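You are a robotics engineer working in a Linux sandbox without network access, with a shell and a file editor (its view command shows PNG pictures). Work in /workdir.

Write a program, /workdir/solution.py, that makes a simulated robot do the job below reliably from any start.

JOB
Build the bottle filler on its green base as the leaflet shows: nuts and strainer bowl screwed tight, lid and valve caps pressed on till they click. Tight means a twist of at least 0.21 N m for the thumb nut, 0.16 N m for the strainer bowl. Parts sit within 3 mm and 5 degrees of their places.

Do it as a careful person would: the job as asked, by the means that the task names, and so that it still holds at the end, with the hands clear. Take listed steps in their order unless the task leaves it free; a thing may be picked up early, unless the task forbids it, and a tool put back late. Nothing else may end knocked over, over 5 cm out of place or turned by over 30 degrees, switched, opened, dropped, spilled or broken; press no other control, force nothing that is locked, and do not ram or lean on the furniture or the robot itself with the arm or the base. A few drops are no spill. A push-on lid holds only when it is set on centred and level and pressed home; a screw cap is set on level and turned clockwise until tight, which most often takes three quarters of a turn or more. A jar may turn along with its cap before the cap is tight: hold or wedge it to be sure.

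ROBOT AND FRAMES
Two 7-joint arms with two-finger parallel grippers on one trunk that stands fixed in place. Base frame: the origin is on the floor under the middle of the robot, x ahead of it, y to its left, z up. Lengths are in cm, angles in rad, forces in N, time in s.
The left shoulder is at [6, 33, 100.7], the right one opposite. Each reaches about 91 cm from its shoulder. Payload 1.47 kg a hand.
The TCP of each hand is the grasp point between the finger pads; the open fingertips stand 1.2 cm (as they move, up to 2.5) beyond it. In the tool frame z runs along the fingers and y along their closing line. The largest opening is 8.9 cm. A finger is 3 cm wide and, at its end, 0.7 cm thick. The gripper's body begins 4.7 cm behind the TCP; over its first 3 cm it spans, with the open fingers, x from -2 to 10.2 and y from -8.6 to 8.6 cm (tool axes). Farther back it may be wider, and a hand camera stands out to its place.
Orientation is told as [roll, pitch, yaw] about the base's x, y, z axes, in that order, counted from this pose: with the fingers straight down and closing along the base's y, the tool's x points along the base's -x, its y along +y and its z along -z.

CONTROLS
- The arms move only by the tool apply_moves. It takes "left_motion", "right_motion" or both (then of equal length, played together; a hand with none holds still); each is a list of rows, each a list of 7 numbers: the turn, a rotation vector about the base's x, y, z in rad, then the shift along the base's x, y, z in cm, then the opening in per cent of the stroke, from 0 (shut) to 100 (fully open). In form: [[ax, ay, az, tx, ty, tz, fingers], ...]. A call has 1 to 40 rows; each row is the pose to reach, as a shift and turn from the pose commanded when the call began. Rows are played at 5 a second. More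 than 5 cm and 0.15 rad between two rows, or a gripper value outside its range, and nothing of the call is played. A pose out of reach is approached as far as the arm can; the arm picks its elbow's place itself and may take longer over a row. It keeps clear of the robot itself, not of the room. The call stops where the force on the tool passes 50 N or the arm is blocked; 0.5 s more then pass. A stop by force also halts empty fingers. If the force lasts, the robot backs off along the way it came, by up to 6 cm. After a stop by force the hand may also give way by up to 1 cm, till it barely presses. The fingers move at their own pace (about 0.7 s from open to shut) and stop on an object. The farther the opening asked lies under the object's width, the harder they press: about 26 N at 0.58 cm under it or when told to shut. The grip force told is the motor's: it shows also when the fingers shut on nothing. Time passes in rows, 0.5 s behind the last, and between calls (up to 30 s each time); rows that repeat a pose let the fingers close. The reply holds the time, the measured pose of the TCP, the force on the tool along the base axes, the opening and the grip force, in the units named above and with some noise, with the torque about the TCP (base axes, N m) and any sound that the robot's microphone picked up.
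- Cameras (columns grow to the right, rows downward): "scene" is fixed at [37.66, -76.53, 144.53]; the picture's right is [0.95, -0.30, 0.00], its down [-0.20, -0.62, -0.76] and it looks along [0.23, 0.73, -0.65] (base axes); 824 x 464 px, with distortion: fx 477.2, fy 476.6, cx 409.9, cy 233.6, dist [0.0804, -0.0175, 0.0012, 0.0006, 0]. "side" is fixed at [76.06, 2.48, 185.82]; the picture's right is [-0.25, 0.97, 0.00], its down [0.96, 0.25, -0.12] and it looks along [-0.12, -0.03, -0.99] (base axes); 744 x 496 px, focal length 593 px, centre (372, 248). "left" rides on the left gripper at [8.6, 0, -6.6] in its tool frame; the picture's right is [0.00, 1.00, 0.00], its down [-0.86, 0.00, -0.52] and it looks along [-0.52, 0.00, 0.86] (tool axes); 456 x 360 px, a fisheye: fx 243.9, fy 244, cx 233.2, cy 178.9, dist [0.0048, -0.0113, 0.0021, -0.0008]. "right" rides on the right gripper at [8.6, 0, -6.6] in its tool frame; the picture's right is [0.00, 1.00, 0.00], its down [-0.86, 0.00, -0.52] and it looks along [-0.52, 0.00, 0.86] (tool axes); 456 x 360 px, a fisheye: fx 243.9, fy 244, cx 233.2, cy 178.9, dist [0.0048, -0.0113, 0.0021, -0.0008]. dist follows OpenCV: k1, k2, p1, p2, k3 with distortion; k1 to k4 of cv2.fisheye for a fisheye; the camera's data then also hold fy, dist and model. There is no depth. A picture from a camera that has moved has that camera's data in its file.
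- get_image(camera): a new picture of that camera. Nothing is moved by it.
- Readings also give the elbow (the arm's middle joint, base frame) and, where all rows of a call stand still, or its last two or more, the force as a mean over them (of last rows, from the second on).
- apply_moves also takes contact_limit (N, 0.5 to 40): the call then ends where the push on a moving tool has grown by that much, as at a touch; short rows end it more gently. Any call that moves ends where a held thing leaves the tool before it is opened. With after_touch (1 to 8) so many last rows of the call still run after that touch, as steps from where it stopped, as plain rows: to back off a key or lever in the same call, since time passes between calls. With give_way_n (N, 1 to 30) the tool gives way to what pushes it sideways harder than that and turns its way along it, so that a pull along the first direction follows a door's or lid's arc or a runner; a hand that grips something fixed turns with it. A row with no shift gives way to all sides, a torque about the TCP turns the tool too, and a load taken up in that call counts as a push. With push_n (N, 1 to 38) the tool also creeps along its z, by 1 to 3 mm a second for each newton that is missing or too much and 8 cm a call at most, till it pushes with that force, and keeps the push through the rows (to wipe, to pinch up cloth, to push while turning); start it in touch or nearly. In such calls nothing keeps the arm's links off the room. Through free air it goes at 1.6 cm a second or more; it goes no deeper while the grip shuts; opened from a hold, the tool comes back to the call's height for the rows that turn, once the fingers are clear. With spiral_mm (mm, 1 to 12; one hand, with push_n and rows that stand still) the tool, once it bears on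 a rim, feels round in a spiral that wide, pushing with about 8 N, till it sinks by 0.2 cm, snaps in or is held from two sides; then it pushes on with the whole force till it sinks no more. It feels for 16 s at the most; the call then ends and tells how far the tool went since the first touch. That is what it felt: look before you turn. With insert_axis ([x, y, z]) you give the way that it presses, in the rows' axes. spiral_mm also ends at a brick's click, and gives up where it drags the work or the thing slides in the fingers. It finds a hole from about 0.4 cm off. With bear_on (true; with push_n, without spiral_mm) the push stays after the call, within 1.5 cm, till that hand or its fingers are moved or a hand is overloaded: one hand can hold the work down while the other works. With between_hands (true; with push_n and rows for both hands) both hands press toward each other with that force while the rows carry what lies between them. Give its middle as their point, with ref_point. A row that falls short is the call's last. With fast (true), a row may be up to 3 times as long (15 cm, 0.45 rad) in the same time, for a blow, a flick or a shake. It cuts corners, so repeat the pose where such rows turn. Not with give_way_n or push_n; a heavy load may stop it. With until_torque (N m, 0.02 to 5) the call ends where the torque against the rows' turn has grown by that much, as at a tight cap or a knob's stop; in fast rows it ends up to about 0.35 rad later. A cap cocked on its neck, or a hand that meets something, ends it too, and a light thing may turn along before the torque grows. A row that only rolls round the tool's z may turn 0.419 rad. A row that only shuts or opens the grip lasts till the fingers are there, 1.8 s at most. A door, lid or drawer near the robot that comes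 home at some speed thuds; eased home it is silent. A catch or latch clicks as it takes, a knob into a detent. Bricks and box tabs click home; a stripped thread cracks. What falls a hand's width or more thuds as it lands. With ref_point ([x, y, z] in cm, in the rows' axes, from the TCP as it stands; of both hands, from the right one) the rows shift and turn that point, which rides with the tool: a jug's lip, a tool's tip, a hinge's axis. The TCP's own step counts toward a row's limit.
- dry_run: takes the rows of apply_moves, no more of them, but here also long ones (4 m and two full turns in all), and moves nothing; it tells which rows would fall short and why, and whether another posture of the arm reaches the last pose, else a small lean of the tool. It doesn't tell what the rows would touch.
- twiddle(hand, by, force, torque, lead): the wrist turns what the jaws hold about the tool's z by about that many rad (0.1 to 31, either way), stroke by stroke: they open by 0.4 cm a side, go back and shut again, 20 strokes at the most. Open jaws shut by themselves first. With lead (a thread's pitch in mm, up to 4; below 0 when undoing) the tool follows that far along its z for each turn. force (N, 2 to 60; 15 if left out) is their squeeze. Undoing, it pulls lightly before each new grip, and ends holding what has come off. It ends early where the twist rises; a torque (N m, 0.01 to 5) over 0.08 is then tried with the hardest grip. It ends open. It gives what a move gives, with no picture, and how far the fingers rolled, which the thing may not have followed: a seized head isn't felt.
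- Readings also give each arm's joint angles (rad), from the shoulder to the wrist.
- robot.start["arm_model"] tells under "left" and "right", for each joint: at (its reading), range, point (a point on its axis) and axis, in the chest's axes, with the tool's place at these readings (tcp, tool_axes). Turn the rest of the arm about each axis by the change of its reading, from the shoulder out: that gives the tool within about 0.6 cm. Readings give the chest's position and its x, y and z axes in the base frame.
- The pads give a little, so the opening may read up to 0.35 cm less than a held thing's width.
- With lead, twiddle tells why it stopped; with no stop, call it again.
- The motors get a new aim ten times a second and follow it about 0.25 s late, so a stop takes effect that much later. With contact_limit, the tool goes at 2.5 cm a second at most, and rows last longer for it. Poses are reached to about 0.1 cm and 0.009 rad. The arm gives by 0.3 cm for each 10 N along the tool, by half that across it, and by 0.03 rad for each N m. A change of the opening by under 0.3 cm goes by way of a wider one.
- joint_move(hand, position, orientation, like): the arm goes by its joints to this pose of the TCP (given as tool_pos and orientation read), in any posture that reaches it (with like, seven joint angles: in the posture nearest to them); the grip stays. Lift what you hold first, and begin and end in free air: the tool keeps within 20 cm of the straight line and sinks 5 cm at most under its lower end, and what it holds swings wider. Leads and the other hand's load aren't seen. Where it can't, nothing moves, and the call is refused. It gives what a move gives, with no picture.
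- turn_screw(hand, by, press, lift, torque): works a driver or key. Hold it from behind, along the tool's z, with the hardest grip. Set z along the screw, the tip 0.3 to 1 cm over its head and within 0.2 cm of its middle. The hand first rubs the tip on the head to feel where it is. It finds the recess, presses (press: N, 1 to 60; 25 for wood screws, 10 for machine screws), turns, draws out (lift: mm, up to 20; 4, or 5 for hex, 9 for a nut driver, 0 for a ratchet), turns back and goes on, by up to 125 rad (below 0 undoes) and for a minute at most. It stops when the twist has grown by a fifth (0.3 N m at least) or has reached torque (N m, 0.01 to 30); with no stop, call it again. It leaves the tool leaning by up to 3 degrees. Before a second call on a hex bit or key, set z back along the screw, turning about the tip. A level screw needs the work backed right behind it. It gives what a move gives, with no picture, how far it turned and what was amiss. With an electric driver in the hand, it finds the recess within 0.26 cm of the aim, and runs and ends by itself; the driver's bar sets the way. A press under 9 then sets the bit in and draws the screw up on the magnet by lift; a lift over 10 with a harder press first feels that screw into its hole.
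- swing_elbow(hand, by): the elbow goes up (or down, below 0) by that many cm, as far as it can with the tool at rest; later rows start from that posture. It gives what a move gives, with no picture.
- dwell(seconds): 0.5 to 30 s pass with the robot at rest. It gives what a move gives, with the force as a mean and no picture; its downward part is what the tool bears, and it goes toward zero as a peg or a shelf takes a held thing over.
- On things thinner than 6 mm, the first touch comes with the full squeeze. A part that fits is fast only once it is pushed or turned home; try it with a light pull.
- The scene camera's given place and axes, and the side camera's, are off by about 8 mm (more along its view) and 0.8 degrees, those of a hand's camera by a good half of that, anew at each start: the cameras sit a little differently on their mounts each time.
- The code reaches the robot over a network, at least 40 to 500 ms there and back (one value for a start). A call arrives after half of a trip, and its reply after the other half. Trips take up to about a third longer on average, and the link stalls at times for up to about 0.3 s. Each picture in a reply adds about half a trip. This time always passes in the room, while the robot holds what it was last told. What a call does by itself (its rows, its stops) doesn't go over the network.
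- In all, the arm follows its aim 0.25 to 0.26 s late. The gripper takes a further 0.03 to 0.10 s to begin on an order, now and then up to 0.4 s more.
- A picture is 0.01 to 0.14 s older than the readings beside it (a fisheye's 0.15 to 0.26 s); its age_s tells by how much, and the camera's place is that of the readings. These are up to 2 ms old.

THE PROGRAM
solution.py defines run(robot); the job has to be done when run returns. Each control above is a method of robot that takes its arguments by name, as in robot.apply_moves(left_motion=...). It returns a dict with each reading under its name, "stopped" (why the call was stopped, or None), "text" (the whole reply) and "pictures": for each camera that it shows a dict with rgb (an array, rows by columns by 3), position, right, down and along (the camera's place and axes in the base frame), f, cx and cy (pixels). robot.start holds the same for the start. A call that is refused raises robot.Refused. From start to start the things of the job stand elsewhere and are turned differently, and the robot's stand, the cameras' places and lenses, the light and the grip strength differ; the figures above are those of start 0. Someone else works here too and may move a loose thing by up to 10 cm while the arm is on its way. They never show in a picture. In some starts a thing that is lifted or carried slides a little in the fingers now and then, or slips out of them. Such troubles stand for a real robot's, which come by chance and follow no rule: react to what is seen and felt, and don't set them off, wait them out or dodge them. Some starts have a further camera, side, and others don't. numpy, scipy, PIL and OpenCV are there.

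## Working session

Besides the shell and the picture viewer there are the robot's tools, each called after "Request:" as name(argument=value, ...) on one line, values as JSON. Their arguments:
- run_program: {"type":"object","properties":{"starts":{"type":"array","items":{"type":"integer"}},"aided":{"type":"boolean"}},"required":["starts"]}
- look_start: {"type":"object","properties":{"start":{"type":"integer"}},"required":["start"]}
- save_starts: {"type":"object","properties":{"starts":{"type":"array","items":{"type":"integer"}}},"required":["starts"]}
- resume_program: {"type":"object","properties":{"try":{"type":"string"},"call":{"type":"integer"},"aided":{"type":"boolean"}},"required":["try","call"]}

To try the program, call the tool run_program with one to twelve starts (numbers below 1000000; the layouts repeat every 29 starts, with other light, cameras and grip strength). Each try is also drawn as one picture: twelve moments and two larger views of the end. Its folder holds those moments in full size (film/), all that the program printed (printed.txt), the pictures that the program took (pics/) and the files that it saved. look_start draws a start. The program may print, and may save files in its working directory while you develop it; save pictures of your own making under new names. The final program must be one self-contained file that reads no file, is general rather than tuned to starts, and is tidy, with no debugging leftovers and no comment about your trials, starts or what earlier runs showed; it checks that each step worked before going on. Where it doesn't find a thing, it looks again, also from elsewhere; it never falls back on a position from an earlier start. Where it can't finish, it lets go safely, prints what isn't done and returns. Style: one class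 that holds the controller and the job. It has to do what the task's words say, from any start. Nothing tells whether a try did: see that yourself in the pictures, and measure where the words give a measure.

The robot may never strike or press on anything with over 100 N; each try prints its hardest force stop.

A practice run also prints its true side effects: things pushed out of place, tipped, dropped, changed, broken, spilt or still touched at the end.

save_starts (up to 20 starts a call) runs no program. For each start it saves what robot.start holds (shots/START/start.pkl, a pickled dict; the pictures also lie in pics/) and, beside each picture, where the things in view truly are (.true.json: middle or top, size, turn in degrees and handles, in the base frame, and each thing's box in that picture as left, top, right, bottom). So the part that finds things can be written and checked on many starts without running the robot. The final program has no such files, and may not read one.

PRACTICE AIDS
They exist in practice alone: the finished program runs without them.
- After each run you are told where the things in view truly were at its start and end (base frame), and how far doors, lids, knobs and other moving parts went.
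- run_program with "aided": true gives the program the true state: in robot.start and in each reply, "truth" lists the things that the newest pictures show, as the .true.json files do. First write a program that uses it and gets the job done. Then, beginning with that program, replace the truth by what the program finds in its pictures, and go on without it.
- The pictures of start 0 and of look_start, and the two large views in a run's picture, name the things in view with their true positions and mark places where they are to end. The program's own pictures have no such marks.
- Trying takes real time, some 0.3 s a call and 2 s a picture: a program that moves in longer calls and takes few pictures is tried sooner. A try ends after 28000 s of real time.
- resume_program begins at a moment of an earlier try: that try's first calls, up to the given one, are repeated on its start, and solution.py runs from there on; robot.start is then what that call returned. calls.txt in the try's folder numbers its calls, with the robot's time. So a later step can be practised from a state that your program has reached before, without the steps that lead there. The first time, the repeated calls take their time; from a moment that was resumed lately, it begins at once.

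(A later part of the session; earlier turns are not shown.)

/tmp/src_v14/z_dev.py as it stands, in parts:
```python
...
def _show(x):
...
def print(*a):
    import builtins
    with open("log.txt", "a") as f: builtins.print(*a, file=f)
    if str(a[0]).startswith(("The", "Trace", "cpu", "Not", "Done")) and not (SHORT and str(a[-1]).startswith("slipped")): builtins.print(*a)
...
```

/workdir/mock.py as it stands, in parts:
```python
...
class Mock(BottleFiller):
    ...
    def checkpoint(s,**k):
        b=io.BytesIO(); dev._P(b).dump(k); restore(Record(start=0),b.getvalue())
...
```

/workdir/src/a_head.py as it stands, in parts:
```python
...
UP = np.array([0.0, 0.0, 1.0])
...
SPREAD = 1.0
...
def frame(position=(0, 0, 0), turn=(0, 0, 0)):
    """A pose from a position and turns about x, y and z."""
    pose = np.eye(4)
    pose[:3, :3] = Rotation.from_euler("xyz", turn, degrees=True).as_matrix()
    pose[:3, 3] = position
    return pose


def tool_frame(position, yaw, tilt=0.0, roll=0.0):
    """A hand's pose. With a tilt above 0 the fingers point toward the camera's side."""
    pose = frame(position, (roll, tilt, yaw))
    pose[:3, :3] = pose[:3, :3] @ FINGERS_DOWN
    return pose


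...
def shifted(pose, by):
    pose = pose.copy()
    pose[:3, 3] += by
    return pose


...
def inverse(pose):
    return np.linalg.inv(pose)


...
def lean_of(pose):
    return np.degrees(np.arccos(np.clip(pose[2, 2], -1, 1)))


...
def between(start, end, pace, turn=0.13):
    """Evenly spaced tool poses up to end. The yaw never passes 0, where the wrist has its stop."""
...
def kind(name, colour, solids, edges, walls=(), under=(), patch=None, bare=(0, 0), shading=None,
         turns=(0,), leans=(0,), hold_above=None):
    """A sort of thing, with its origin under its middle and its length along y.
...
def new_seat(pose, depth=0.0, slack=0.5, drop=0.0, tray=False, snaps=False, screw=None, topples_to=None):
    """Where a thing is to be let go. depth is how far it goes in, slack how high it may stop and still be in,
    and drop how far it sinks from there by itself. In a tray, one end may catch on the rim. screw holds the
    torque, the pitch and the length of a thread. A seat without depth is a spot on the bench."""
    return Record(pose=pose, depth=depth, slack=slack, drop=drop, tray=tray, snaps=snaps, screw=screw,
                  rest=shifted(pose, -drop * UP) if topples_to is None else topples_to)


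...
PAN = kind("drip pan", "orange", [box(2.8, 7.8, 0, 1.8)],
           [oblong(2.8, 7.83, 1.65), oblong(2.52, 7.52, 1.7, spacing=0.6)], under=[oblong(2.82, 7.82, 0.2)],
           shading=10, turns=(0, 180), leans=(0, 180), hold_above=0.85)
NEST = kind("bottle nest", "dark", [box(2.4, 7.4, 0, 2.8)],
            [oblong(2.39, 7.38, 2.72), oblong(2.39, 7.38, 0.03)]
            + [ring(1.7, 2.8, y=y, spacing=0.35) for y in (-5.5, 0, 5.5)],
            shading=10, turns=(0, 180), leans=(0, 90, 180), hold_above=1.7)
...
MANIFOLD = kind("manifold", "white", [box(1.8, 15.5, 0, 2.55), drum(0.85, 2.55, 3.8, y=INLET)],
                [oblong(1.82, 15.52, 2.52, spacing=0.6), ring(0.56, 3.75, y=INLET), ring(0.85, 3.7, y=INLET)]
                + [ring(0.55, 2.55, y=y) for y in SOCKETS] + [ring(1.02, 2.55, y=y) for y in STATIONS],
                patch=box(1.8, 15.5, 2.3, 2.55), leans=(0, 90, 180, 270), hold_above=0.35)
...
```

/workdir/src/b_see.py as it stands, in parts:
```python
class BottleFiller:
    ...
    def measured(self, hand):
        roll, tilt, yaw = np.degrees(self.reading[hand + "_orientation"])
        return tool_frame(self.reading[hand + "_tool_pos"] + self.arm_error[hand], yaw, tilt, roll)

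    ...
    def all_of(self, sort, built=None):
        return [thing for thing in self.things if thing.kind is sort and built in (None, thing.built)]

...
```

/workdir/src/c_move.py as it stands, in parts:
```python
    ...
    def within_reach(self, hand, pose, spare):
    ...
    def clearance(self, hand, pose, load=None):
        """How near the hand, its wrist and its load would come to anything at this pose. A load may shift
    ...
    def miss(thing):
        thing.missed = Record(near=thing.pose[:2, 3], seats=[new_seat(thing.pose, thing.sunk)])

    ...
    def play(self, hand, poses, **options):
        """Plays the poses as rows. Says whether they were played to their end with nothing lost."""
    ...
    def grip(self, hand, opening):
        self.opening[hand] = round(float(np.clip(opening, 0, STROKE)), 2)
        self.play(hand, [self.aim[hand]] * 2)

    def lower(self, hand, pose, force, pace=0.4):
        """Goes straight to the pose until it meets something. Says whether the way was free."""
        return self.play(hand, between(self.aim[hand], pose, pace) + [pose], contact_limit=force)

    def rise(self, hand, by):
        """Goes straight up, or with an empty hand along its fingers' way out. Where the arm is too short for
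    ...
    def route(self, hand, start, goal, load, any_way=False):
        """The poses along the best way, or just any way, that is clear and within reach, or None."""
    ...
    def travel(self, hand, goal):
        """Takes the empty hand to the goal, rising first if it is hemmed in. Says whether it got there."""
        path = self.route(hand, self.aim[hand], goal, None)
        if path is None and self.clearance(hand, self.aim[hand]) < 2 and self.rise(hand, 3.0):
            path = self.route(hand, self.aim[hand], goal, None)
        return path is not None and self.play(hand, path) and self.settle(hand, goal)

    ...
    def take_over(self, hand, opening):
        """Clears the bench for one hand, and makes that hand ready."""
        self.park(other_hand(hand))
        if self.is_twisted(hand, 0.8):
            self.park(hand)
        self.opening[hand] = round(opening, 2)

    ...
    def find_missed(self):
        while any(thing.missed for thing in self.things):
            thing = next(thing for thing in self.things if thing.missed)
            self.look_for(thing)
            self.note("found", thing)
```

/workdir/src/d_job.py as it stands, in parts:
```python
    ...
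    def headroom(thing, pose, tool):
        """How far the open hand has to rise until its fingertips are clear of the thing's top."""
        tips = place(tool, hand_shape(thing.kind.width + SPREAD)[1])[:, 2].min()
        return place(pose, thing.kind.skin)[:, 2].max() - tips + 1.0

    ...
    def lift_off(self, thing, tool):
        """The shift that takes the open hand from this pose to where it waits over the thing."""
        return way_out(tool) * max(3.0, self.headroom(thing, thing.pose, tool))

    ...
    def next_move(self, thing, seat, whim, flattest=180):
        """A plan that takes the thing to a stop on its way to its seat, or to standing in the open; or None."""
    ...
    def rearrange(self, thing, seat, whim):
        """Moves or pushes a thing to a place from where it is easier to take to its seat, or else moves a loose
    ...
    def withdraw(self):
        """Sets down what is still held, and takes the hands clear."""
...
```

```bash
cd /workdir && sed -n 331,640p src/d_job.py; cat src/z_dev.py
```

```text
        """How high the held thing stands over its seat, whether it is level with it, and whether it is in."""
        self.check_grip()
        pose = self.held.thing.pose
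        height, level = pose[2, 3] - seat.pose[2, 3], lean_of(inverse(seat.pose) @ pose) < (1.5 if seat.tray else 5.0)
        return height, level, self.snapped or (level and -0.4 - seat.drop < height <= seat.slack)

    def put(self, plan):
        """Carries the held thing to its seat and sets it in. If it meets a rim, it feels round for the way in;
        a long thing would only tip in the fingers by that, so it is tried again a little to each side."""
        hand, seat, thing = plan.hand, plan.seat, plan.thing
        goal, self.held.seat, self.snapped = seat.pose @ plan.turn, seat, False

        def tool_at(height, aside=(0, 0, 0)):
            return shifted(goal, UP * height + aside) @ inverse(self.held.grip)

        if not (self.carry(hand, shifted(goal, UP * (seat.depth + 0.8))) and self.settle(hand, self.aim[hand])):
            return False
        is_long = thing.kind.hold_above > 5 and seat.depth > 0
        for aside in place(frame(turn=(0, 0, tool_angles(self.aim[hand])[0])), TRIALS if is_long else TRIALS[:1] * 4):
            self.check_grip()
            if not self.settle(hand, tool_at(seat.depth + 0.5, aside)):
                return False
            self.lower(hand, tool_at(-0.6, aside), 5, 0.2)
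            if not self.held:
                return False
            self.note("down", thing, step_to(goal, thing.pose) * (57, 57, 57, 1, 1, 1), self.reading[hand + "_wrist_force"])
            height, level, seated = self.seating(seat)
            if not seat.depth and level:
                return True
            if level and seat.slack < height < seat.depth + (-0.8 if is_long else 1.0) and not seated:
                self.play(hand, [self.aim[hand]] * 2, push_n=8, spiral_mm=2 if is_long else 5, insert_axis=[0, 0, -1])
                self.lose_aim(hand)
                if not self.held:
                    return False
                self.note("felt", thing, step_to(goal, thing.pose) * (57, 57, 57, 1, 1, 1), self.reading[hand + "_wrist_force"])
                height, level, seated = self.seating(seat)
                if seated:
                    self.settle(hand, stepped(self.aim[hand], step_to(self.aim[hand], tool_at(max(height, 0))) / 2))
            if seated:
                return self.held is not None
            if seat.tray and not level:
                low_end = thing.pose[:3, 2] * (1, 1, 0)
                goal = shifted(goal, 0.15 * low_end / np.linalg.norm(low_end))
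            if not self.rise(hand, seat.depth + 0.8 - height):
                return False
        return False

    def let_go(self, hand, thing, seat):
        """Opens the hand and lifts it clear. Says whether the thing is then seen in its seat."""
        if not thing.missed:
            width = (self.held or thing.kind).width
            self.held, thing.trace, thing.sunk = None, None, seat.depth
            thing.pose = shifted(seat.pose, (thing.pose[:3, 3] - seat.pose[:3, 3]) * (0.5, 0.5, 0))
            self.grip(hand, round(width + SPREAD + 0.1, 1))
            self.rise(hand, max(3.0, self.headroom(thing, thing.pose, self.aim[hand])))
            self.settle(hand, self.aim[hand])
            thing.pose = shifted(thing.pose, -seat.drop * UP)
            self.measure_placed(self.look(hand), thing, seat)
        self.find_missed()
        off = inverse(seat.pose) @ shifted(thing.pose, seat.drop * UP)
        return np.linalg.norm(off[:3, 3]) < 0.4 and lean_of(off) < 1.6

    def measure_placed(self, view, thing, seat):
        turning = 0.01 * (thing.kind.turns is not None or lean_of(seat.pose) > 45)
        level = self.fit([view], thing, np.array([0.12, 0.12, 0, 0, 0, turning]))
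        free = self.fit([view], thing, np.array([0.2, 0.2, 0.2, 0.02, 0.02, turning]), start=level.pose)
        self.note("placed", thing, level, free, seat.pose)
        if seat.tray and lean_of(free.pose) > 1.6 and free.agree > max(level.agree + 0.15, 0.58):
            thing.pose = free.pose
        elif level.agree > 0.45 and free.agree > 0.58:
            thing.pose = level.pose
        else:
            self.miss(thing)

    def put_away(self, plan):
        """Sets a thing that didn't go into its seat down again, resting as it was taken."""
        thing = plan.thing
        for seat in self.better_seats(thing):
            for yaw in sorted(thing.kind.turns or range(0, 360, 30), key=lambda yaw: min(yaw, 360 - yaw)):
                other = Record(thing=thing, hand=plan.hand, seat=seat, turn=frame(turn=(0, 0, yaw)))
                grasp = other.turn @ inverse(self.held.grip)
                if self.stance_cost(plan.hand, thing, seat.pose, seat.depth, grasp, plan.width) < np.inf:
                    if self.put(other):
                        self.let_go(plan.hand, thing, seat)
                    if not self.held:
                        return
                    break
        raise RuntimeError("can't set the " + thing.kind.name + " down")

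    def carry_out(self, plan):
        """Moves a thing as planned and fastens it. Says whether it is then seen in its seat."""
        thing, seat = plan.thing, plan.seat
        self.note("plan", plan.hand, thing, thing.pose @ plan.grasp, seat.pose @ plan.turn @ plan.grasp, plan.cost)
        if not (self.pick(plan) and self.put(plan)):
            if self.held:
                self.put_away(plan)
            return False
        self.checkpoint(plan=plan)
        unpressed = new_seat(shifted(seat.pose, UP * (thing.pose[2, 3] - seat.pose[2, 3])), seat.depth)
        home = not seat.snaps or self.press_home(plan)
        return self.let_go(plan.hand, thing, seat if home else unpressed) and home

    def push(self, thing, plan):
        """Pushes a thing along the bench by feel, or draws it along by its top. It has to be looked for afterward."""
        hand, start, on_top = plan.stance.hand, plan.stance.start, plan.stance.on_top
        above = self.lift_off(thing, start)
        self.note("push", hand, thing, start, plan.stroke, on_top)
        self.take_over(hand, 0.0)
        if self.travel(hand, self.within_reach(hand, shifted(start, above), 0.5)):
            if self.lower(hand, start, 5):
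                if on_top:
                    self.lower(hand, shifted(start, -1.2 * UP), 2, 0.1)
                    self.play(hand, [shifted(self.aim[hand], -0.15 * UP)] * 2)
                self.lower(hand, shifted(self.aim[hand], plan.stroke), 10)
                self.settle(hand, shifted(self.aim[hand], 0.4 * UP if on_top else -0.05 * plan.stroke))
                thing.pose = plan.result
            self.rise(hand, above[2])
        self.miss(thing)

    def rearrange(self, thing, seat, whim):
        """Moves or pushes a thing to a place from where it is easier to take to its seat, or else moves a loose
        thing that is in the way. Says whether the thing then stands upright there."""
        plan = self.next_move(thing, seat, whim)
        if plan:
            return self.carry_out(plan) and lean_of(thing.pose) < 45
        plan = self.plan_push(thing, seat)
        if plan:
            self.push(thing, plan)
            return False
        gap = partial(gap_to, sort=thing.kind, pose=thing.pose)
        for other in sorted(self.things, key=gap):
            in_the_way = other is not thing and not other.built and not other.sunk and gap(other) < 5
            plan = in_the_way and self.next_move(other, None, whim)
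            if plan:
                self.carry_out(plan)
                return False
        raise RuntimeError("can't get hold of the " + thing.kind.name)

    def install(self, sort, seat):
        """Takes a loose thing of this sort and builds it in. Once one is chosen, it stays with that one."""
        self.find_missed()
        loose, whim = self.all_of(sort, built=False), 0.0
        for _ in range(12):
            known = {}
            plans = [self.plan(thing, seat, whim, known) for thing in loose if lean_of(thing.pose) < 45]
            plan = min(filter(None, plans), key=lambda plan: plan.cost, default=None)
            if plan and self.carry_out(plan) and (not seat.screw or self.screw_tight(plan.thing, seat, *seat.screw)):
                plan.thing.built = True
                return
            loose = [plan.thing if plan else min(loose, key=lambda thing: thing.pose[0, 3])]
            whim = 0.0 if not plan and self.rearrange(loose[0], seat, whim) else min(whim + 0.5, 2.0)
            self.find_missed()
        raise RuntimeError("can't fit the " + sort.name)

    # ---------------------------------------------------------------- fastening

    def twiddle(self, hand, by, pitch, **options):
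        """Turns what is between the jaws along its thread. Says how far, and whether the twist stopped it."""
        text = self.call("twiddle", hand=hand, by=by, force=20, lead=10 * pitch * np.sign(by), **options)["text"]
        self.lose_aim(hand)
        self.note("twiddle", self.measured(hand), self.reading[hand + "_grip_width"])
        rolled = re.search(r"rolled: *(-?[\d.]+)", text)
        return abs(float(rolled.group(1))) if rolled else 0.0, "rose to the torque" in text

    def screw_tight(self, thing, seat, torque, pitch, thread):
        """Turns a part down from the start of its thread, with the hand that reaches it from straight above.
        Says whether it went all the way and then took the torque twice running. If not, it is undone again."""
        sort, travel, stops = thing.kind, 0.0, 0
        start = frame(thing.pose[:3, 3], (0, 0, 180)) @ top_grasp(sort.width, sort.hold_above, 0)
        hand = max(HANDS, key=lambda hand: self.spare_reach(hand, start))
        above = self.within_reach(hand, shifted(start, UP * self.headroom(thing, thing.pose, start)), 0.5)
        self.take_over(hand, sort.width + SPREAD)
        if not (self.travel(hand, above) and self.lower(hand, start, 8, 0.5)):
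            return False
        while stops < 2 and travel < 1.8 * thread:
            self.settle(hand, tool_frame(start[:3, 3] - UP * min(thread, travel), tool_angles(self.aim[hand])[0]))
            rolled, stopped = self.twiddle(hand, 14, pitch, torque=torque)
            stops = (stops if rolled < 1.5 else 0) + stopped
            travel += pitch * max(rolled, 0.0 if stopped else 4.0) / (2 * np.pi)
        tight = stops == 2 and travel > 0.75 * thread
        if not tight:
            self.twiddle(hand, -min(31.0, 2 * np.pi * travel / pitch + 3), pitch)
            self.grip(hand, sort.width + SPREAD)
        self.settle(hand, tool_frame(self.aim[hand][:3, 3], 180))
        sunk = thread * tight
        return self.let_go(hand, thing, new_seat(shifted(seat.pose, -sunk * UP), seat.depth + sunk)) and tight

    def press_home(self, plan):
        """Presses the held part down; if the grip is too weak for that, with the fingertips on its top.
        Says whether it was heard to snap on."""
        hand, thing, sort = plan.hand, plan.thing, plan.thing.kind
        for force in (12, 20):
            if self.held and not self.snapped:
                self.lower(hand, shifted(self.aim[hand], -0.7 * UP), force, 0.1)
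                self.note("pressed", thing, self.reading[hand + "_wrist_force"], self.reading[hand + "_finger_force"])
        if self.held and not self.snapped:
            self.held = None
            yaw, tilt, _ = tool_angles(self.aim[hand])
            top = sort.solids[0, 2] + sort.solids[0, 5]
            over = frame(plan.seat.pose[:3, 3], (0, 0, yaw)) @ top_grasp(0.4 * sort.width, top + 1.0, tilt)
            self.grip(hand, sort.width + SPREAD)
            if self.settle(hand, over):
                self.grip(hand, 0.4 * sort.width)
                self.lower(hand, shifted(over, -2.0 * UP), 25, 0.1)
                self.note("fingertips", self.measured(hand), over, self.reading[hand + "_wrist_force"])
                self.settle(hand, over)
        return self.snapped

    # ---------------------------------------------------------------- the job

    def built_at(self, sort, y):
        """The built thing of this sort that is nearest to this place along the base."""
        at = place(self.base.pose, (0, y, 0))
        return min(self.all_of(sort, built=True), key=lambda thing: np.linalg.norm(thing.pose[:2, 3] - at[:2]))

    def toward_plan(self, pose, y):
        """The pose drawn a little toward its place on the base, so that the play of the parts doesn't add up."""
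        return shifted(pose, (place(self.base.pose, (0, y, 0)) - pose[:3, 3]) * (0.35, 0.35, 0))

    def add(self, sort, holder, y, offset, z, depth, **options):
        """Builds a part in at this place along the base: at an offset and a height on its holder."""
        self.install(sort, new_seat(self.toward_plan(self.built_at(holder, y).pose @ frame((0, offset, z)), y),
                                    depth, **options))

    def fetch_nuts(self):
        """Brings the nuts to the front while the way over the base is still open."""
        for nut in sorted(self.all_of(NUT), key=lambda nut: -nut.pose[1, 3]):
            for attempt in range(10):
                self.find_missed()
                if self.rearrange(nut, None, 0.3 * attempt):
                    break

    def add_manifold(self):
        left, right = (place(self.toward_plan(self.built_at(COLUMN, y).pose, y), (0, 0, 13)) for y in SOCKETS)
        yaw = np.degrees(np.arctan2(right[0] - left[0], left[1] - right[1]))
        self.install(MANIFOLD, new_seat(frame((left + right) / 2, (0, 0, yaw)), 4.0))

    def steps(self):
        """The job in the leaflet's order: what is to be done, and how."""
        middle = STATIONS[1]
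        yield "survey", self.survey
        yield "drip pan", partial(self.add, PAN, BASE, middle, middle, PLATE, 0.55, slack=0.3, tray=True)
        yield "bottle nest", partial(self.add, NEST, PAN, middle, 0, 0.4, 1.4, tray=True)
        for y in STATIONS:
            yield "bottle", partial(self.add, BOTTLE, NEST, y, y - middle, 0.4, 2.4)
        yield "fetching the nuts", self.fetch_nuts
        for y in SOCKETS:
            yield "column", partial(self.add, COLUMN, BASE, y, y, PLATE, 3.2)
        yield "manifold", self.add_manifold
        for y in SOCKETS:
            yield "thumb nut", partial(self.add, NUT, COLUMN, y, 0, 16.31, 0.69, slack=0.44, screw=(0.3, 0.125, 0.76))
        yield "strainer bowl", partial(self.add, BOWL, MANIFOLD, INLET, INLET, 3.15, 0.65, slack=0.35,
                                       screw=(0.24, 0.2, 0.6))
        yield "strainer", partial(self.add, STRAINER, BOWL, INLET, 0, 3.3, 2.6, slack=0.8, drop=1.35)
        yield "lid", partial(self.add, LID, BOWL, INLET, 0, 5.1, 0.9, slack=0.55, snaps=True)
        for y in STATIONS[::-1]:
            yield "spout", partial(self.add, SPOUT, MANIFOLD, y, y, 2.55 - 6.0, 6.0)
        for y in STATIONS[::-1]:
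            yield "valve cap", partial(self.add, CAP, SPOUT, y, 0, 7.4, 1.2, slack=0.6, snaps=True)
        yield "last look", self.inspect

    def inspect(self):
        """Looks the finished filler over from the front. Parts that other parts hide were checked as they went in."""
        targets = place(self.base.pose, [(0, 6, 12), (0, -6, 12)])
        views = [self.look_at(hand, target, 180, 28.0, 55) for hand, target in zip(HANDS, targets)]
        views = [view for view in views if view]
        for thing in self.things:
            if thing.kind.width:
                result = self.fit(views, thing, np.array([0.1, 0.1, 0.1, 0, 0, 0]))
                self.note("inspected", thing, result)
                if result.count > 40 and result.agree < 0.4:
                    raise RuntimeError(f"the {thing.kind.name} doesn't show in its place")

    def withdraw(self):
        """Sets down what is still held, and takes the hands clear."""
        if self.held:
            hand, thing = self.held.hand, self.held.thing
            self.lower(hand, shifted(self.aim[hand], UP * (self.bench - 0.5 - thing.pose[2, 3])), 4)
            self.held = None
            self.grip(hand, thing.kind.width + SPREAD)
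        for hand in HANDS:
            self.park(hand)

    def work(self):
        """Does the job. Where it can't finish, it lets go safely and prints what isn't done."""
        steps = list(self.steps())
        try:
            for _, step in steps[self.done:]:
                step()
                self.done += 1
                self.checkpoint()
            print("Done: the bottle filler is built.")
        except Exception as trouble:
            self.note("Trace", __import__("traceback").format_exc()[-500:])
            print(f"Not done ({trouble}):", ", ".join(name for name, _ in steps[self.done:]))
        try:
            self.withdraw()
        except Exception as trouble:
            print(f"Not done ({trouble}): taking the hands clear")


def run(robot):
    BottleFiller(robot).work()


# ---- development only
import pickle, base64, time as _time, warnings; warnings.simplefilter("ignore")
np.set_printoptions(suppress=True, precision=2, linewidth=220)
SHORT = []
QUIET = {"candidate", "view"}
def _show(x):
    if isinstance(x, Record):
        if hasattr(x, "kind"): return "%s %s%s" % (x.kind.name, _show(x.pose), _true(x))
        return "[%s agree %.2f n %d%s]" % (_show(x.pose), x.agree, x.count, " col %.2f shown %.2f" % (x.colour, x.shown) if hasattr(x, "colour") else "")
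    if isinstance(x, np.ndarray) and x.shape == (4, 4):
        if x[2, 2] < -0.3: return "%s ytr %s" % (x[:3, 3], np.round(tool_angles(x), 1))
        return "%s rpy %s" % (x[:3, 3], np.round(Rotation.from_matrix(x[:3, :3]).as_euler("xyz", degrees=True), 1))
    if isinstance(x, float): return "%.2f" % x
    return str(x)
TRUTH = {"now": [], "all": {}}
NAMES = {'sample bottle': 'bottle', 'filler column': 'column', 'filling spout': 'spout'}
def _true(x):
    c = place(x.pose, (0, 0, x.kind.height / 2))
    ts = [t for t in TRUTH["now"] if NAMES.get(t["name"], t["name"]) == x.kind.name]
    if not ts: return ""
    t = min(ts, key=lambda t: np.linalg.norm(c - t["centre"]))
    d = t["centre"] - c
    return " {T%s y%.0f t%s}" % (d, t["yaw"] + 90, t.get("tilt")) if np.linalg.norm(d) < 12 else ""
def print(*a):
    import builtins
    with open("log.txt", "a") as f: builtins.print(*a, file=f)
    if str(a[0]).startswith(("The", "Trace", "cpu", "Not", "Done")) and not (SHORT and str(a[-1]).startswith("slipped")): builtins.print(*a)
if "geo" in globals(): del print
def _note(self, *a):
    if a[0] not in QUIET: print("#%d" % getattr(self.robot, "n", 0), "%.0fs" % (self.reading or {}).get("time_s", 0), *[_show(x) for x in a])
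BottleFiller.note = _note
KINDS = {k.name: k for k in (BASE, LEAFLET, RACK, PAN, NEST, BOTTLE, COLUMN, MANIFOLD, NUT, BOWL, STRAINER, LID, SPOUT, CAP)}
class Spy:
    def __init__(s, r, n=0): s.r = r; s.n = n; s.start = s.last = r.start; s.Refused = r.Refused
    def __getattr__(s, name):
        f = getattr(s.r, name)
        def g(**k):
            s.n += 1
            out = f(**k)
            if name == "get_image" and out.get("truth") is not None:
                t = out["truth"]; TRUTH["now"] = t["things"] if isinstance(t, dict) else t
                with open("truth.pkl", "ab") as ff: pickle.dump((s.n, TRUTH["now"]), ff)
            if name == "get_image":
                h = k["camera"]
                with open("views.pkl", "ab") as ff: pickle.dump((s.n, [s.last[h + x] for x in ("_tool_pos", "_orientation", "_grip_width")]), ff)
            else:
                s.last = out
                with open("arms.pkl", "ab") as ff: pickle.dump((s.n, {k: v for k, v in out.items() if k not in ("pictures", "truth")}), ff)
                extra = [l for l in out["text"].split("\n") if not l.startswith(("left", "right", "chest", "time_s"))]
                if extra: print("#%d   > %s" % (s.n, " | ".join(extra)))
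            return out
        return g
class _P(pickle.Pickler):
    def persistent_id(s, o):
        if isinstance(o, Record) and hasattr(o, "hold_above"): return o.name
        if isinstance(o, BottleFiller): return "self"
        if type(o).__name__ == "method": return "method " + o.__name__
class _U(pickle.Unpickler):
    def persistent_load(s, n): return getattr(s.j, n[7:]) if n.startswith("method ") else KINDS[n]
def _checkpoint(self, **extra):
    d = {k: v for k, v in self.__dict__.items() if k not in ("robot", "reading", "views")}
    d["dev"] = extra
    if hasattr(self.robot, "n"):
        try:
            with open("state_%04d.pkl" % self.robot.n, "wb") as f: _P(f).dump(d)
        except Exception as e: print("Trace checkpoint", e)
BottleFiller.checkpoint = _checkpoint
def _upto(self, n):
    for _, step in list(self.steps())[self.done:n]:
        step(); self.done += 1; self.checkpoint()
BottleFiller.upto = _upto
_carry = BottleFiller.carry
def _dropping(self, hand, pose):
    thing = self.held.thing
    todo = getattr(self, "drop", {}).get(thing.kind.name)
    if todo and not getattr(thing, "dropped", False):
        share = todo.pop(0); thing.dropped = True
        if share is not None:
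            path = self.route(hand, self.aim[hand], pose @ inverse(self.held.grip), self.held)
            k = max(1, int(share * len(path)))
            if k > 3: self.play(hand, path[:k - 3])
            if not self.held: return False
            part = path[max(0, k - 3):k + 3]
            rows = [[*step_to(self.aim[hand], p).tolist(), 100 * (self.opening[hand] if i < len(part) - 3 else self.held.width + 0.25) / STROKE] for i, p in enumerate(part)]
            self.call("apply_moves", **{hand + "_motion": rows})
            self.note("DROPPED", thing, share, part[-2] @ self.held.grip if self.held else "")
            thing.fell = place(thing.pose, thing.kind.middle)
            if self.held: self.lose_held()
            self.checkpoint()
            return False
    return _carry(self, hand, pose)
BottleFiller.carry = _dropping
def _chaos(self, n, **drop):
    if drop: self.drop = {k.replace("_", " "): list(v) for k, v in drop.items()}
    for name, step in list(self.steps())[self.done:n]:
        try: step()
        except Exception as e:
            import traceback; print("Trace %d " % self.robot.n + name + " " + (repr(e) if isinstance(e, RuntimeError) else traceback.format_exc()[-400:]))
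            self.checkpoint()
            if isinstance(e, ValueError): break
            if self.held: self.withdraw()
            self.things = [t for t in self.things if not t.missed]
        self.done += 1; self.checkpoint()
BottleFiller.chaos = _chaos
def _havoc(self, p):
    rnd = np.random.default_rng(int(1000 * self.measured("left")[0, 3]))
    drop = {k: [rnd.uniform(0.05, 0.98) if rnd.random() < p else None for _ in range(3)] for k in KINDS}
    SHORT.append(1); self.short = 4; self.chaos(22, **drop)
BottleFiller.havoc = _havoc
_look_for, _look_round, _screw = BottleFiller.look_for, BottleFiller.look_round, BottleFiller.fetch_nuts
def _lf(self, thing):
    self.rounds = 0; _look_for(self, thing)
    if hasattr(thing, "fell"): print("The fall", self.robot.n, thing.kind.name, thing.__dict__.pop("fell").round(0), place(thing.pose, thing.kind.middle).round(0), "lean %.0f" % lean_of(thing.pose))
def _lr(self, *a):
    self.rounds = getattr(self, "rounds", 0) + 1
    if self.rounds > getattr(self, "short", 99): raise RuntimeError("short search " + str([t.fell.round(0) for t in self.things if hasattr(t, "fell")]))
    return _look_round(self, *a)
def _fn(self):
    _screw(self)
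    for t in self.all_of(NUT): t.dropped = False
    if hasattr(self, "short"): self.drop["thumb nut"] = list(self.random.uniform(0.05, 0.98, 2))
BottleFiller.look_for, BottleFiller.look_round, BottleFiller.fetch_nuts = _lf, _lr, _fn
def restore(robot, blob):
    import io
    j = BottleFiller.__new__(BottleFiller)
    u = _U(io.BytesIO(blob)); u.j = j; j.__dict__.update(u.load()); j.robot = robot; j.reading = robot.start
    return j
RESUME = None
FRESH = "j.work()"
def run(robot):
    if RESUME:
        j = restore(Spy(robot, RESUME[0]), base64.b64decode(RESUME[1]))
        code = RESUME[2]
    else:
        j = BottleFiller(Spy(robot)); code = FRESH
    try:
        exec(code, dict(globals(), j=j))
    except Exception:
        import traceback; print("Trace " + traceback.format_exc()[-600:]); j.checkpoint()
    print("cpu", _time.process_time(), "sim", j.reading["time_s"], "calls", j.robot.n)
```

```bash
cd /workdir && export OMP_NUM_THREADS=1 OPENBLAS_NUM_THREADS=1 && cp -r src /tmp/src_v15 && python3 build.py && time python3 mock.py 034_start67 2>&1 | tail -5; cat /tmp/drag.py; cat final.py; cat build.py
```

```text
 609 right spout [ 73. -42.] take [240.  10.] put [250.  10.] cost 9.3 -> [69. -8. 85.] cpu 1.4 len 66 high 41 gap 2.8 (73 -42 10 t10 y240) (60 -42 10 t10 y240) (63 -8 10 t10 y240) (63 -8 19 t10 y250) (69 -8 19 t10 y250)
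 647 right valve cap [ 62. -20.] take [260.  20.] put [260.  20.] cost 12.1 -> [69.  3. 92.] cpu 4.0 len 57 high 23 gap 2.3 (62 -20 3 t20 y260) (60 -20 3 t20 y260) (59 3 3 t20 y260) (59 3 22 t20 y260) (69 3 22 t20 y260)
 677 right valve cap [ 65. -27.] take [220.  10.] put [240.  10.] cost 9.3 -> [69. -2. 92.] cpu 2.7 len 56 high 36 gap 2.7 (65 -27 11 t10 y220) (60 -3 11 t10 y220) (61 -3 11 t10 y220) (60 -2 22 t10 y240) (69 -3 22 t10 y240)
 708 right valve cap [ 65. -33.] take [190.  10.] put [260.  10.] cost 9.1 -> [69. -8. 92.] cpu 2.5 len 56 high 35 gap 2.9 (65 -33 11 t10 y190) (63 -33 11 t10 y190) (63 -8 11 t10 y190) (63 -8 22 t10 y260) (69 -8 22 t10 y260)

import builtins
def drag(hand, t, yaw, tilt, way, force, off=(0,0,0), **opt):
    top = place(t.pose, t.kind.skin)[:, 2].max()
    tool = frame((t.pose[0,3]+off[0], t.pose[1,3]+off[1], top), (0, 0, yaw)) @ top_grasp(0, 0, tilt)
    j.take_over(hand, 0.0)
    if not j.travel(hand, j.within_reach(hand, shifted(tool, UP * 2), .5)): builtins.print("no way"); return
    j.settle(hand, shifted(tool, UP*.6))
    j.lower(hand, shifted(tool, -UP * 1.5), 2, 0.1)
    builtins.print(t.kind.name, yaw, tilt, "touch", j.measured(hand)[2, 3] - tool[2, 3], j.reading[hand + "_wrist_force"])
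    a = shifted(j.aim[hand], -UP * force)
    j.play(hand, [a] * 2)
    builtins.print(" pressed", j.reading[hand + "_wrist_force"])
    j.play(hand, between(a, shifted(a, way), 0.4), **opt)
    builtins.print(" dragged", j.reading[hand + "_wrist_force"], j.reading["stopped"])
    j.lose_aim(hand); j.rise(hand, 4); j.look(hand)
    builtins.print(" wanted", way, _show(t)); t.pose = shifted(t.pose, way)
nuts = sorted(j.all_of(NUT), key=lambda t: -t.pose[1, 3]); caps = sorted(j.all_of(CAP), key=lambda t: -t.pose[1, 3])
drag("left", nuts[0], 170, 30, (0, 4, 0), 0.08)
drag("left", nuts[1], 160, 55, (-5, 0, 0), 0.08)
drag("left", j.all_of(PAN)[0], 90, 10, (0, 4, 0), 0.08, (2.6,0,0))
drag("right", caps[0], 200, 0, (3, 0, 0), 0.08)
drag("right", caps[1], 260, 40, (3, 0, 0), 0.0, push_n=3)
drag("right", j.all_of(MANIFOLD)[0], 200, 20, (4, 0, 0), 0.15)
"""final.py -> solution.py without the development aids"""
import glob,re,ast
s=''.join(open(f).read() for f in sorted(glob.glob('/workdir/src/[a-y]_*.py')))
out=[l for l in s.split('\n') if not re.match(r'\s*(self\.(note|checkpoint)\(|self\.results = )',l)]
s='\n'.join(out)
ast.parse(s); open('/workdir/solution.py','w').write(s)
for i,l in enumerate(out):
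    if len(l)>120: print(i+1,len(l),l.strip()[:70])
print(len(out),'lines')
"""build.py [run call [code-or-file]]  -> solution.py with the development aids"""
import sys,glob,base64,os
s=''.join(open(f).read() for f in sorted(glob.glob('/workdir/src/[a-z]_*.py')))
if len(sys.argv)==2: s=s.replace('FRESH = "j.work()"','FRESH = %r'%sys.argv[1])
if len(sys.argv)>2:
    f=[f for f in sorted(glob.glob('/workdir/runs/%s/state_*.pkl'%sys.argv[1])) if int(f[-8:-4])<=int(sys.argv[2])][-1]
    code=sys.argv[3] if len(sys.argv)>3 else "j.work()"
    if os.path.exists(code): code=open(code).read()
    s=s.replace('RESUME = None','RESUME = %r'%((int(sys.argv[2]),base64.b64encode(open(f,'rb').read()).decode(),code),))
open('/workdir/solution.py','w').write(s)
compile(s,'solution.py','exec')
real	0m40.846s
user	0m40.230s
sys	0m0.432s
```

```bash
cd /workdir && cat cases.py; cat sh.py; python3 sh.py '038_start96' 'plan|calibration' 0 140 | head -20
```

```text
"""cases.py RUNGLOB [regex]: the finder on the saved searches"""
from dev import *
import re
from multiprocessing import Pool
def listing(globs,pat='.'):
    out=[]
    for g in globs.split(','):
      for d in sorted(glob.glob('/workdir/runs/'+g)):
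        for l in open(d+'/log.txt'):
            m=re.match(r'#(\d+) \S+ CASE ([a-z ]+) \[.* (\d)$',l)
            if m and re.search(pat,d[-11:]+' '+m.group(1)+' '+m.group(2)): out.append((d,int(m.group(1)),m.group(2),int(m.group(3))))
    return out
def desc(sort,p):
    z=p[:3,2]; return '%s head %.0f lean %.0f'%(place(p,(0,0,sort.height/2)).round(1),np.degrees(np.arctan2(z[1],z[0])),lean_of(p))
def load(d,n,name,k):
    j=state(d,n); j.held=None; sort=KINDS[name]
    V=[v for v in sorted(stream(d+'/views.pkl')) if v<=n][-k:]
    c=[t for t in j.all_of(sort) if t.missed]
    if not c:
        c=[t for t in j.all_of(sort) if not t.built and hasattr(t,'dropped')][-1:] or [new_thing(sort,np.eye(4))]
        if all(c[0] is not t for t in j.things): j.things.append(c[0])
        c[0].missed=Record(near=None,seats=[new_seat(c[0].pose,c[0].sunk)])
    thing=c[0]
    for st in thing.missed.seats: st.rest=shifted(st.pose,-st.drop*UP)
    try: T=stream(d+'/truth.pkl')
    except Exception: T={}
    tr=[t for v in V for t in T.get(v,[]) if NAMES.get(t['name'],t['name'])==name]
    tr={tuple(x['centre']):x.get('tilt',0) for x in tr if all(np.linalg.norm(place(t.pose,(0,0,sort.height/2))-x['centre'])>0.8 for t in j.all_of(sort) if not t.missed)}
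    return j,thing,[P(j,d,v) for v in V],tr
def one(c):
    try: j,thing,views,tr=load(*c)
    except Exception as e: return '%s %d ERR %r'%(c[0][-11:],c[1],e)
    j.note=lambda *a:None; t0=time.process_time(); sort=thing.kind; j.results=[]
    at=np.mean([place(j.eye(v),(0,-4,27)) for v in views],0); f=j.best_find(views,thing,at); pose=f.pose if f else None; seat=bool(f and not hasattr(f,"weight"))
    e=min([(np.linalg.norm(place(pose,(0,0,sort.height/2))-k),abs(lean_of(pose)-v)) for k,v in tr.items()],default=None) if pose is not None else None
    verdict='ok' if e and e[0]<.5 and e[1]<8 else 'none' if pose is None and not tr else 'MISS' if pose is None else 'WRONG' if tr else 'UNK'
    r=j.results[0] if j.results else None
    return '%-5s %s %d %s %s %s | %s %.0fs'%(verdict+('!' if f and f.sure else ''),c[0][-11:],c[1],c[2],'seat' if seat else r and 'W%.1f w%.2f a%.2f n%d s%.2f'%(r.weight,r.worth,r.agree,r.count,r.score),desc(sort,pose)+' sunk %.1f'%f.sunk if pose is not None else r and desc(sort,r.pose),tr if verdict!='ok' and len(tr)<3 else '',time.process_time()-t0)
if __name__=='__main__':
    C=listing(*sys.argv[1:])
    with Pool(2) as p:
        for l in p.imap(one,C): print(l,flush=True)
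import sys,re
# compact view of a log: sh.py dir [regex] [from] [to]
d=sys.argv[1]; pat=sys.argv[2] if len(sys.argv)>2 else '.'; a=int(sys.argv[3]) if len(sys.argv)>3 else 0; b=int(sys.argv[4]) if len(sys.argv)>4 else 10**9
import glob
for f in sorted(glob.glob('/workdir/runs/'+d+'/log.txt')):
  print('==',f.split('/')[-2])
  n=0
  for l in open(f):
    m=re.match(r'#(\d+)',l); n=int(m.group(1)) if m else n
    if not(a<=n<=b) or not re.search(pat,l): continue
    l=l.rstrip().replace('the force on the tool changed by as much as was asked; the commanded pose now lies on the row\'s line, as far along as the tool got','TOUCH').replace('np.float64','')
    l=re.sub(r' rpy \[ *-?0\. +-?0\. +(\S+) *\]',r' y\1',l); l=re.sub(r' +',' ',l).replace('[ ','[').replace(' ]',']').replace(' rpy ',' ').replace(' agree ',' a')
    l=re.sub(r'(\.\d\d)\d+',r'\1',l)
    print(l[:300])
== 038_start96
#53 79s calibration [69.48 1.01 74.04 -0.06 -0.19 0.49 0.5 0.01 0. 0.01 -0.04 -0. -0.7 -0. -0. -0. 0.01 -0.01 -0.01] 0.31
#53 79s plan left drip pan [58.17 26.5 74.04] y-5.3 {T[-0.17 0. -0.04] y-7 t0} [58.18 26.67 77.37] ytr [84.7 15. -0.] [69.48 -2.32 78.37] ytr [89.9 15. 0.] 10.15
#77 132s plan left bottle nest [67.7 35.95 74.04] y-1.9 {T[-0.1 -0.05 -0.04] y-2 t0} [67.71 36.15 78.34] ytr [88.1 15. -0.] [69.51 -2.33 79.74] ytr [90.1 15. 0.] 9.54
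#102 168s plan left bottle [68.49 23.31 74.04] y0. {T[-0.09 -0.01 -0.04] y-9 t0} [68.25 23.4 79.81] ytr [160. 15. 0.] [69.27 -7.89 81.61] ytr [139.8 15. 0.] 8.35
#125 204s plan left bottle [75.56 25.26 74.04] y0. {T[-0.06 0.04 -0.04] y-9 t0} [75.4 25.32 79.73] ytr [160. 10. 0.] [69.4 -2.41 81.53] ytr [119.8 10. 0.] 7.54
```

```bash
cd /workdir && export OMP_NUM_THREADS=1 OPENBLAS_NUM_THREADS=1 && python3 sh.py '038_start96' 'plan' 140 900 | cut -c1-90 | head -24; cat > /tmp/flip.py <<'E'
import builtins, traceback
def say(*a): builtins.print(j.robot.n, *[_show(x) for x in a])
def blind_take(plan):
    hand, t = plan.hand, plan.thing; tool = t.pose @ plan.grasp
    j.take_over(hand, plan.width + SPREAD)
    j.travel(hand, j.within_reach(hand, shifted(tool, j.lift_off(t, tool)), .5)); j.lower(hand, tool, 8, .5)
    j.grip(hand, plan.width - .9)
    j.held = Record(thing=t, hand=hand, grip=inverse(plan.grasp), width=j.reading[hand + "_grip_width"], seat=plan.seat, origin=new_seat(t.pose))
    j.rise(hand, 1.5)
def overturn(t):
    t.pose = t.pose @ frame((0, 0, t.kind.height), (0, 180, 0))
    plan = j.next_move(t, None, 0); blind_take(plan); hand = plan.hand
    j.play(hand, j.route(hand, j.aim[hand], shifted(plan.seat.pose @ plan.turn, UP * .5) @ plan.grasp, j.held))
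    j.held = None; j.grip(hand, plan.width + 1.2); j.rise(hand, max(3, j.headroom(t, t.pose, j.aim[hand])))
    t.pose = plan.seat.rest; j.miss(t)
def tumble(t, roll):
    plan = j.next_move(t, None, 0); blind_take(plan); hand = plan.hand
    for s in (1, -1):
        tool = shifted(plan.seat.pose, UP * 8) @ frame(turn=(0, s * roll, 0)) @ plan.turn @ plan.grasp
        if tool[0, 2] > 0: break
    j.rise(hand, 8); j.play(hand, between(j.aim[hand], tool, 3)); say("rolled", j.measured(hand))
    j.lower(hand, shifted(tool, -UP * max(0, j.clearance(hand, tool, j.held) / 3 - .5)), 5)
    j.held = None; j.grip(hand, plan.width + 1.2); j.play(hand, between(j.aim[hand], j.aim[hand] @ frame((0, 0, -5)), 3)); j.rise(hand, 10)
    j.play(hand, between(j.aim[hand], tool_frame(j.aim[hand][:3, 3], 180), 3))
    t.pose = plan.seat.rest; j.miss(t)
steps = list(j.steps())
def attempt(f):
    try: f()
    except Exception: builtins.print(traceback.format_exc()[-300:]); j.things = [t for t in j.things if not t.missed]; j.withdraw()
def a(sort, n):
    t = j.all_of(sort)[0]; overturn(t); j.find_missed(); say("found", t); j.checkpoint(); steps[n][1](); say("built", t)
def b():
    t = j.all_of(MANIFOLD)[0]; tumble(t, 70); j.find_missed(); say("found", t); j.checkpoint()
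    for k in range(4):
        if lean_of(t.pose) > 20: j.rearrange(t, None, .3 * k); j.find_missed(); say("now", t)
attempt(lambda: a(PAN, 1)); attempt(lambda: a(NEST, 2)); attempt(b)
E
python3 build.py 038_start96 53 /tmp/flip.py
```

```text
== 038_start96
#148 240s plan left bottle [82.7 27.24 74.04] y0. {T[-0.1 -0.04 -0.04] y11 t0} [82.36 27.3
#173 277s plan left thumb nut [78.86 16.23 74.04] y0. {T[-0.06 -0.03 -0.09] y-34 t0} [78.7
#196 305s plan left thumb nut [85.27 0.23 74.04] y0. {T[0.03 -0.03 -0.09] y-13 t0} [84.36 
#221 337s plan right column [73.04 -27.67 74.64] y-0.2 {T[-0.04 -0.03 -0.04] y0 t0} [73.03
#248 383s plan right column [73.06 -22.47 74.64] y-0.2 {T[-0.06 -0.03 -0.04] y0 t0} [72.97
#271 417s plan left manifold [53.96 0.79 74.04] y1.9 {T[0.04 0.01 -0.04] y2 t0} [53.95 1.1
#298 460s plan left thumb nut [62.47 32.52 74.04] y0. {T[0.03 0.08 -0.09] y-53 t0} [62.39 
#338 678s plan left thumb nut [65.54 24.94 74.04] y0. {T[-0.04 0.06 -0.09] y-34 t0} [65.25
#384 912s plan right strainer bowl [55.88 -24.48 74.04] y0. [55.71 -24.77 79.1] ytr [240. 
#425 1058s plan right strainer [55.87 -31.8 74.04] y0. {T[-0.07 -0.1 -0.04] y12 t0} [55.62
#452 1098s plan right lid [56.18 -42.23 74.04] y0. [55.99 -42.46 76.86] ytr [230. 25. 0.] 
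#478 1141s plan right spout [73.02 -32.67 75.04] y-0.2 {T[-0.02 -0.03 -0.04] y0 t0} [72.94
#503 1185s plan right spout [73. -37.47 75.04] y-0.2 {T[0. -0.03 -0.04] y0 t0} [72.91 -37.
#528 1226s plan right spout [72.98 -42.27 75.04] y-0.2 {T[0.02 -0.03 -0.04] y0 t0} [72.82 
#553 1267s plan right valve cap [62.25 -20.11 74.04] y0. {T[-0.05 0.01 -0.04] y2 t0} [62.1
#576 1302s plan right valve cap [64.95 -26.67 74.04] y0. {T[-0.05 -0.03 -0.04] y22 t0} [64
#600 1336s plan right valve cap [65.26 -33. 74.04] y0. [65.09 -33.03 77.24] ytr [190. 10. 
```

Request:
resume_program(try="038_start96", call=53, aided=true)

```text
start 96: the program ran to its end; ended at 2211 s after 1006 calls; force stops 0; side effects: none; picture: runs/041_start96/film.png
truly, at the start (base frame, cm): drip pan middle [58.0, 26.5, 74.9], turned -97.0 degrees; bottle nest middle [67.6, 35.9, 75.4], turned -92.0 degrees; sample bottle middle [82.6, 27.2, 78.1], turned -79.0 degrees; sample bottle middle [68.4, 23.3, 78.1], turned -99.0 degrees; sample bottle middle [75.5, 25.3, 78.1], turned -99.0 degrees; filler column middle [73.0, -22.5, 83.1], turned -90.0 degrees; filler column middle [73.0, -27.7, 83.1], turned -90.0 degrees; manifold middle [54.0, 0.8, 75.9], turned -88.0 degrees; filling spout middle [73.0, -32.7, 79.3], turned -90.0 degrees; filling spout middle [73.0, -37.5, 79.3], turned -90.0 degrees; filling spout middle [73.0, -42.3, 79.3], turned -90.0 degrees; strainer middle [55.8, -31.9, 75.9], turned -78.0 degrees; thumb nut middle [78.8, 16.2, 74.8], turned -124.0 degrees; thumb nut middle [85.3, 0.2, 74.8], turned -103.0 degrees; valve cap middle [62.2, -20.1, 75.0], turned -88.0 degrees; valve cap middle [64.9, -26.7, 75.0], turned -68.0 degrees
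truly, at the end (base frame, cm): drip pan middle [69.5, -2.5, 75.9], turned 90.0 degrees; bottle nest middle [59.4, 30.1, 75.4], turned -90.0 degrees; sample bottle middle [82.6, 27.2, 78.1], turned -79.0 degrees; sample bottle middle [68.4, 23.3, 78.1], turned -99.0 degrees; sample bottle middle [75.5, 25.3, 78.1], turned -99.0 degrees; filler column middle [73.0, -22.5, 83.1], turned -90.0 degrees; filler column middle [73.0, -27.7, 83.1], turned -90.0 degrees; manifold middle [57.9, -0.3, 75.8], turned -90.0 degrees; filling spout middle [73.0, -32.7, 79.3], turned -90.0 degrees; filling spout middle [73.0, -37.5, 79.3], turned -90.0 degrees; filling spout middle [73.0, -42.3, 79.3], turned -90.0 degrees; strainer middle [55.8, -31.9, 75.9], turned -78.0 degrees; thumb nut middle [78.8, 16.2, 74.8], turned -124.0 degrees; thumb nut middle [85.3, 0.2, 74.8], turned -103.0 degrees; valve cap middle [62.2, -20.1, 75.0], turned -88.0 degrees; valve cap middle [64.9, -26.7, 75.0], turned -68.0 degrees
83 found drip pan [56.45 27.21 74.04] rpy [  0.   0. 180.] {T[-0.05 -0.01 -0.04] y0 t180}
107 built drip pan [69.46 -2.49 75.04] rpy [ 0.   0.  -0.4] {T[ 0.04 -0.01 -0.04] y180 t180}
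140 found bottle nest [65.5  36.05 76.84] ytr [0.1 0.  0. ] {T[ 0.    0.05 -0.04] y0 t180}
^^^^^^^^^^^^^^^^^^^^^^^^^^^^^^^^^^^^^^^^^^^^^^^^^^^^^^^^^^^^
                                depth, **options))
                                ^^^^^^^^^^^^^^^^^^
  File "solution.py", line 1865, in install
    raise RuntimeError("can't fit the " + sort.name)
RuntimeError: can't fit the bottle nest

852 rolled [56.02  2.36 83.4 ] ytr [ 90.2  -0.1 -69.8]
876 found manifold [56.94  2.31 75.84] rpy [-1.5 90.   0. ] {T[-1.34  0.14 -0.04] y2 t90}
884 now manifold [56.89  4.87 75.84] rpy [-1.7 90.   0. ] {T[-1.29 -2.42 -0.04] y2 t90}
1050 now manifold [55.65 -1.85 76.63] rpy [-179.9  -90.     0. ] {T[ 0.35  1.55 -0.83] y0 t130}
1056 now manifold [55.63  0.38 76.63] rpy [180. -90.   0.] {T[ 0.37 -0.68 -0.83] y0 t130}
1059 now manifold [55.65 -5.47 76.63] rpy [180. -90.   0.] {T[ 0.35  5.17 -0.83] y0 t130}
cpu 118.750869289 sim 2210.6 calls 1059
```

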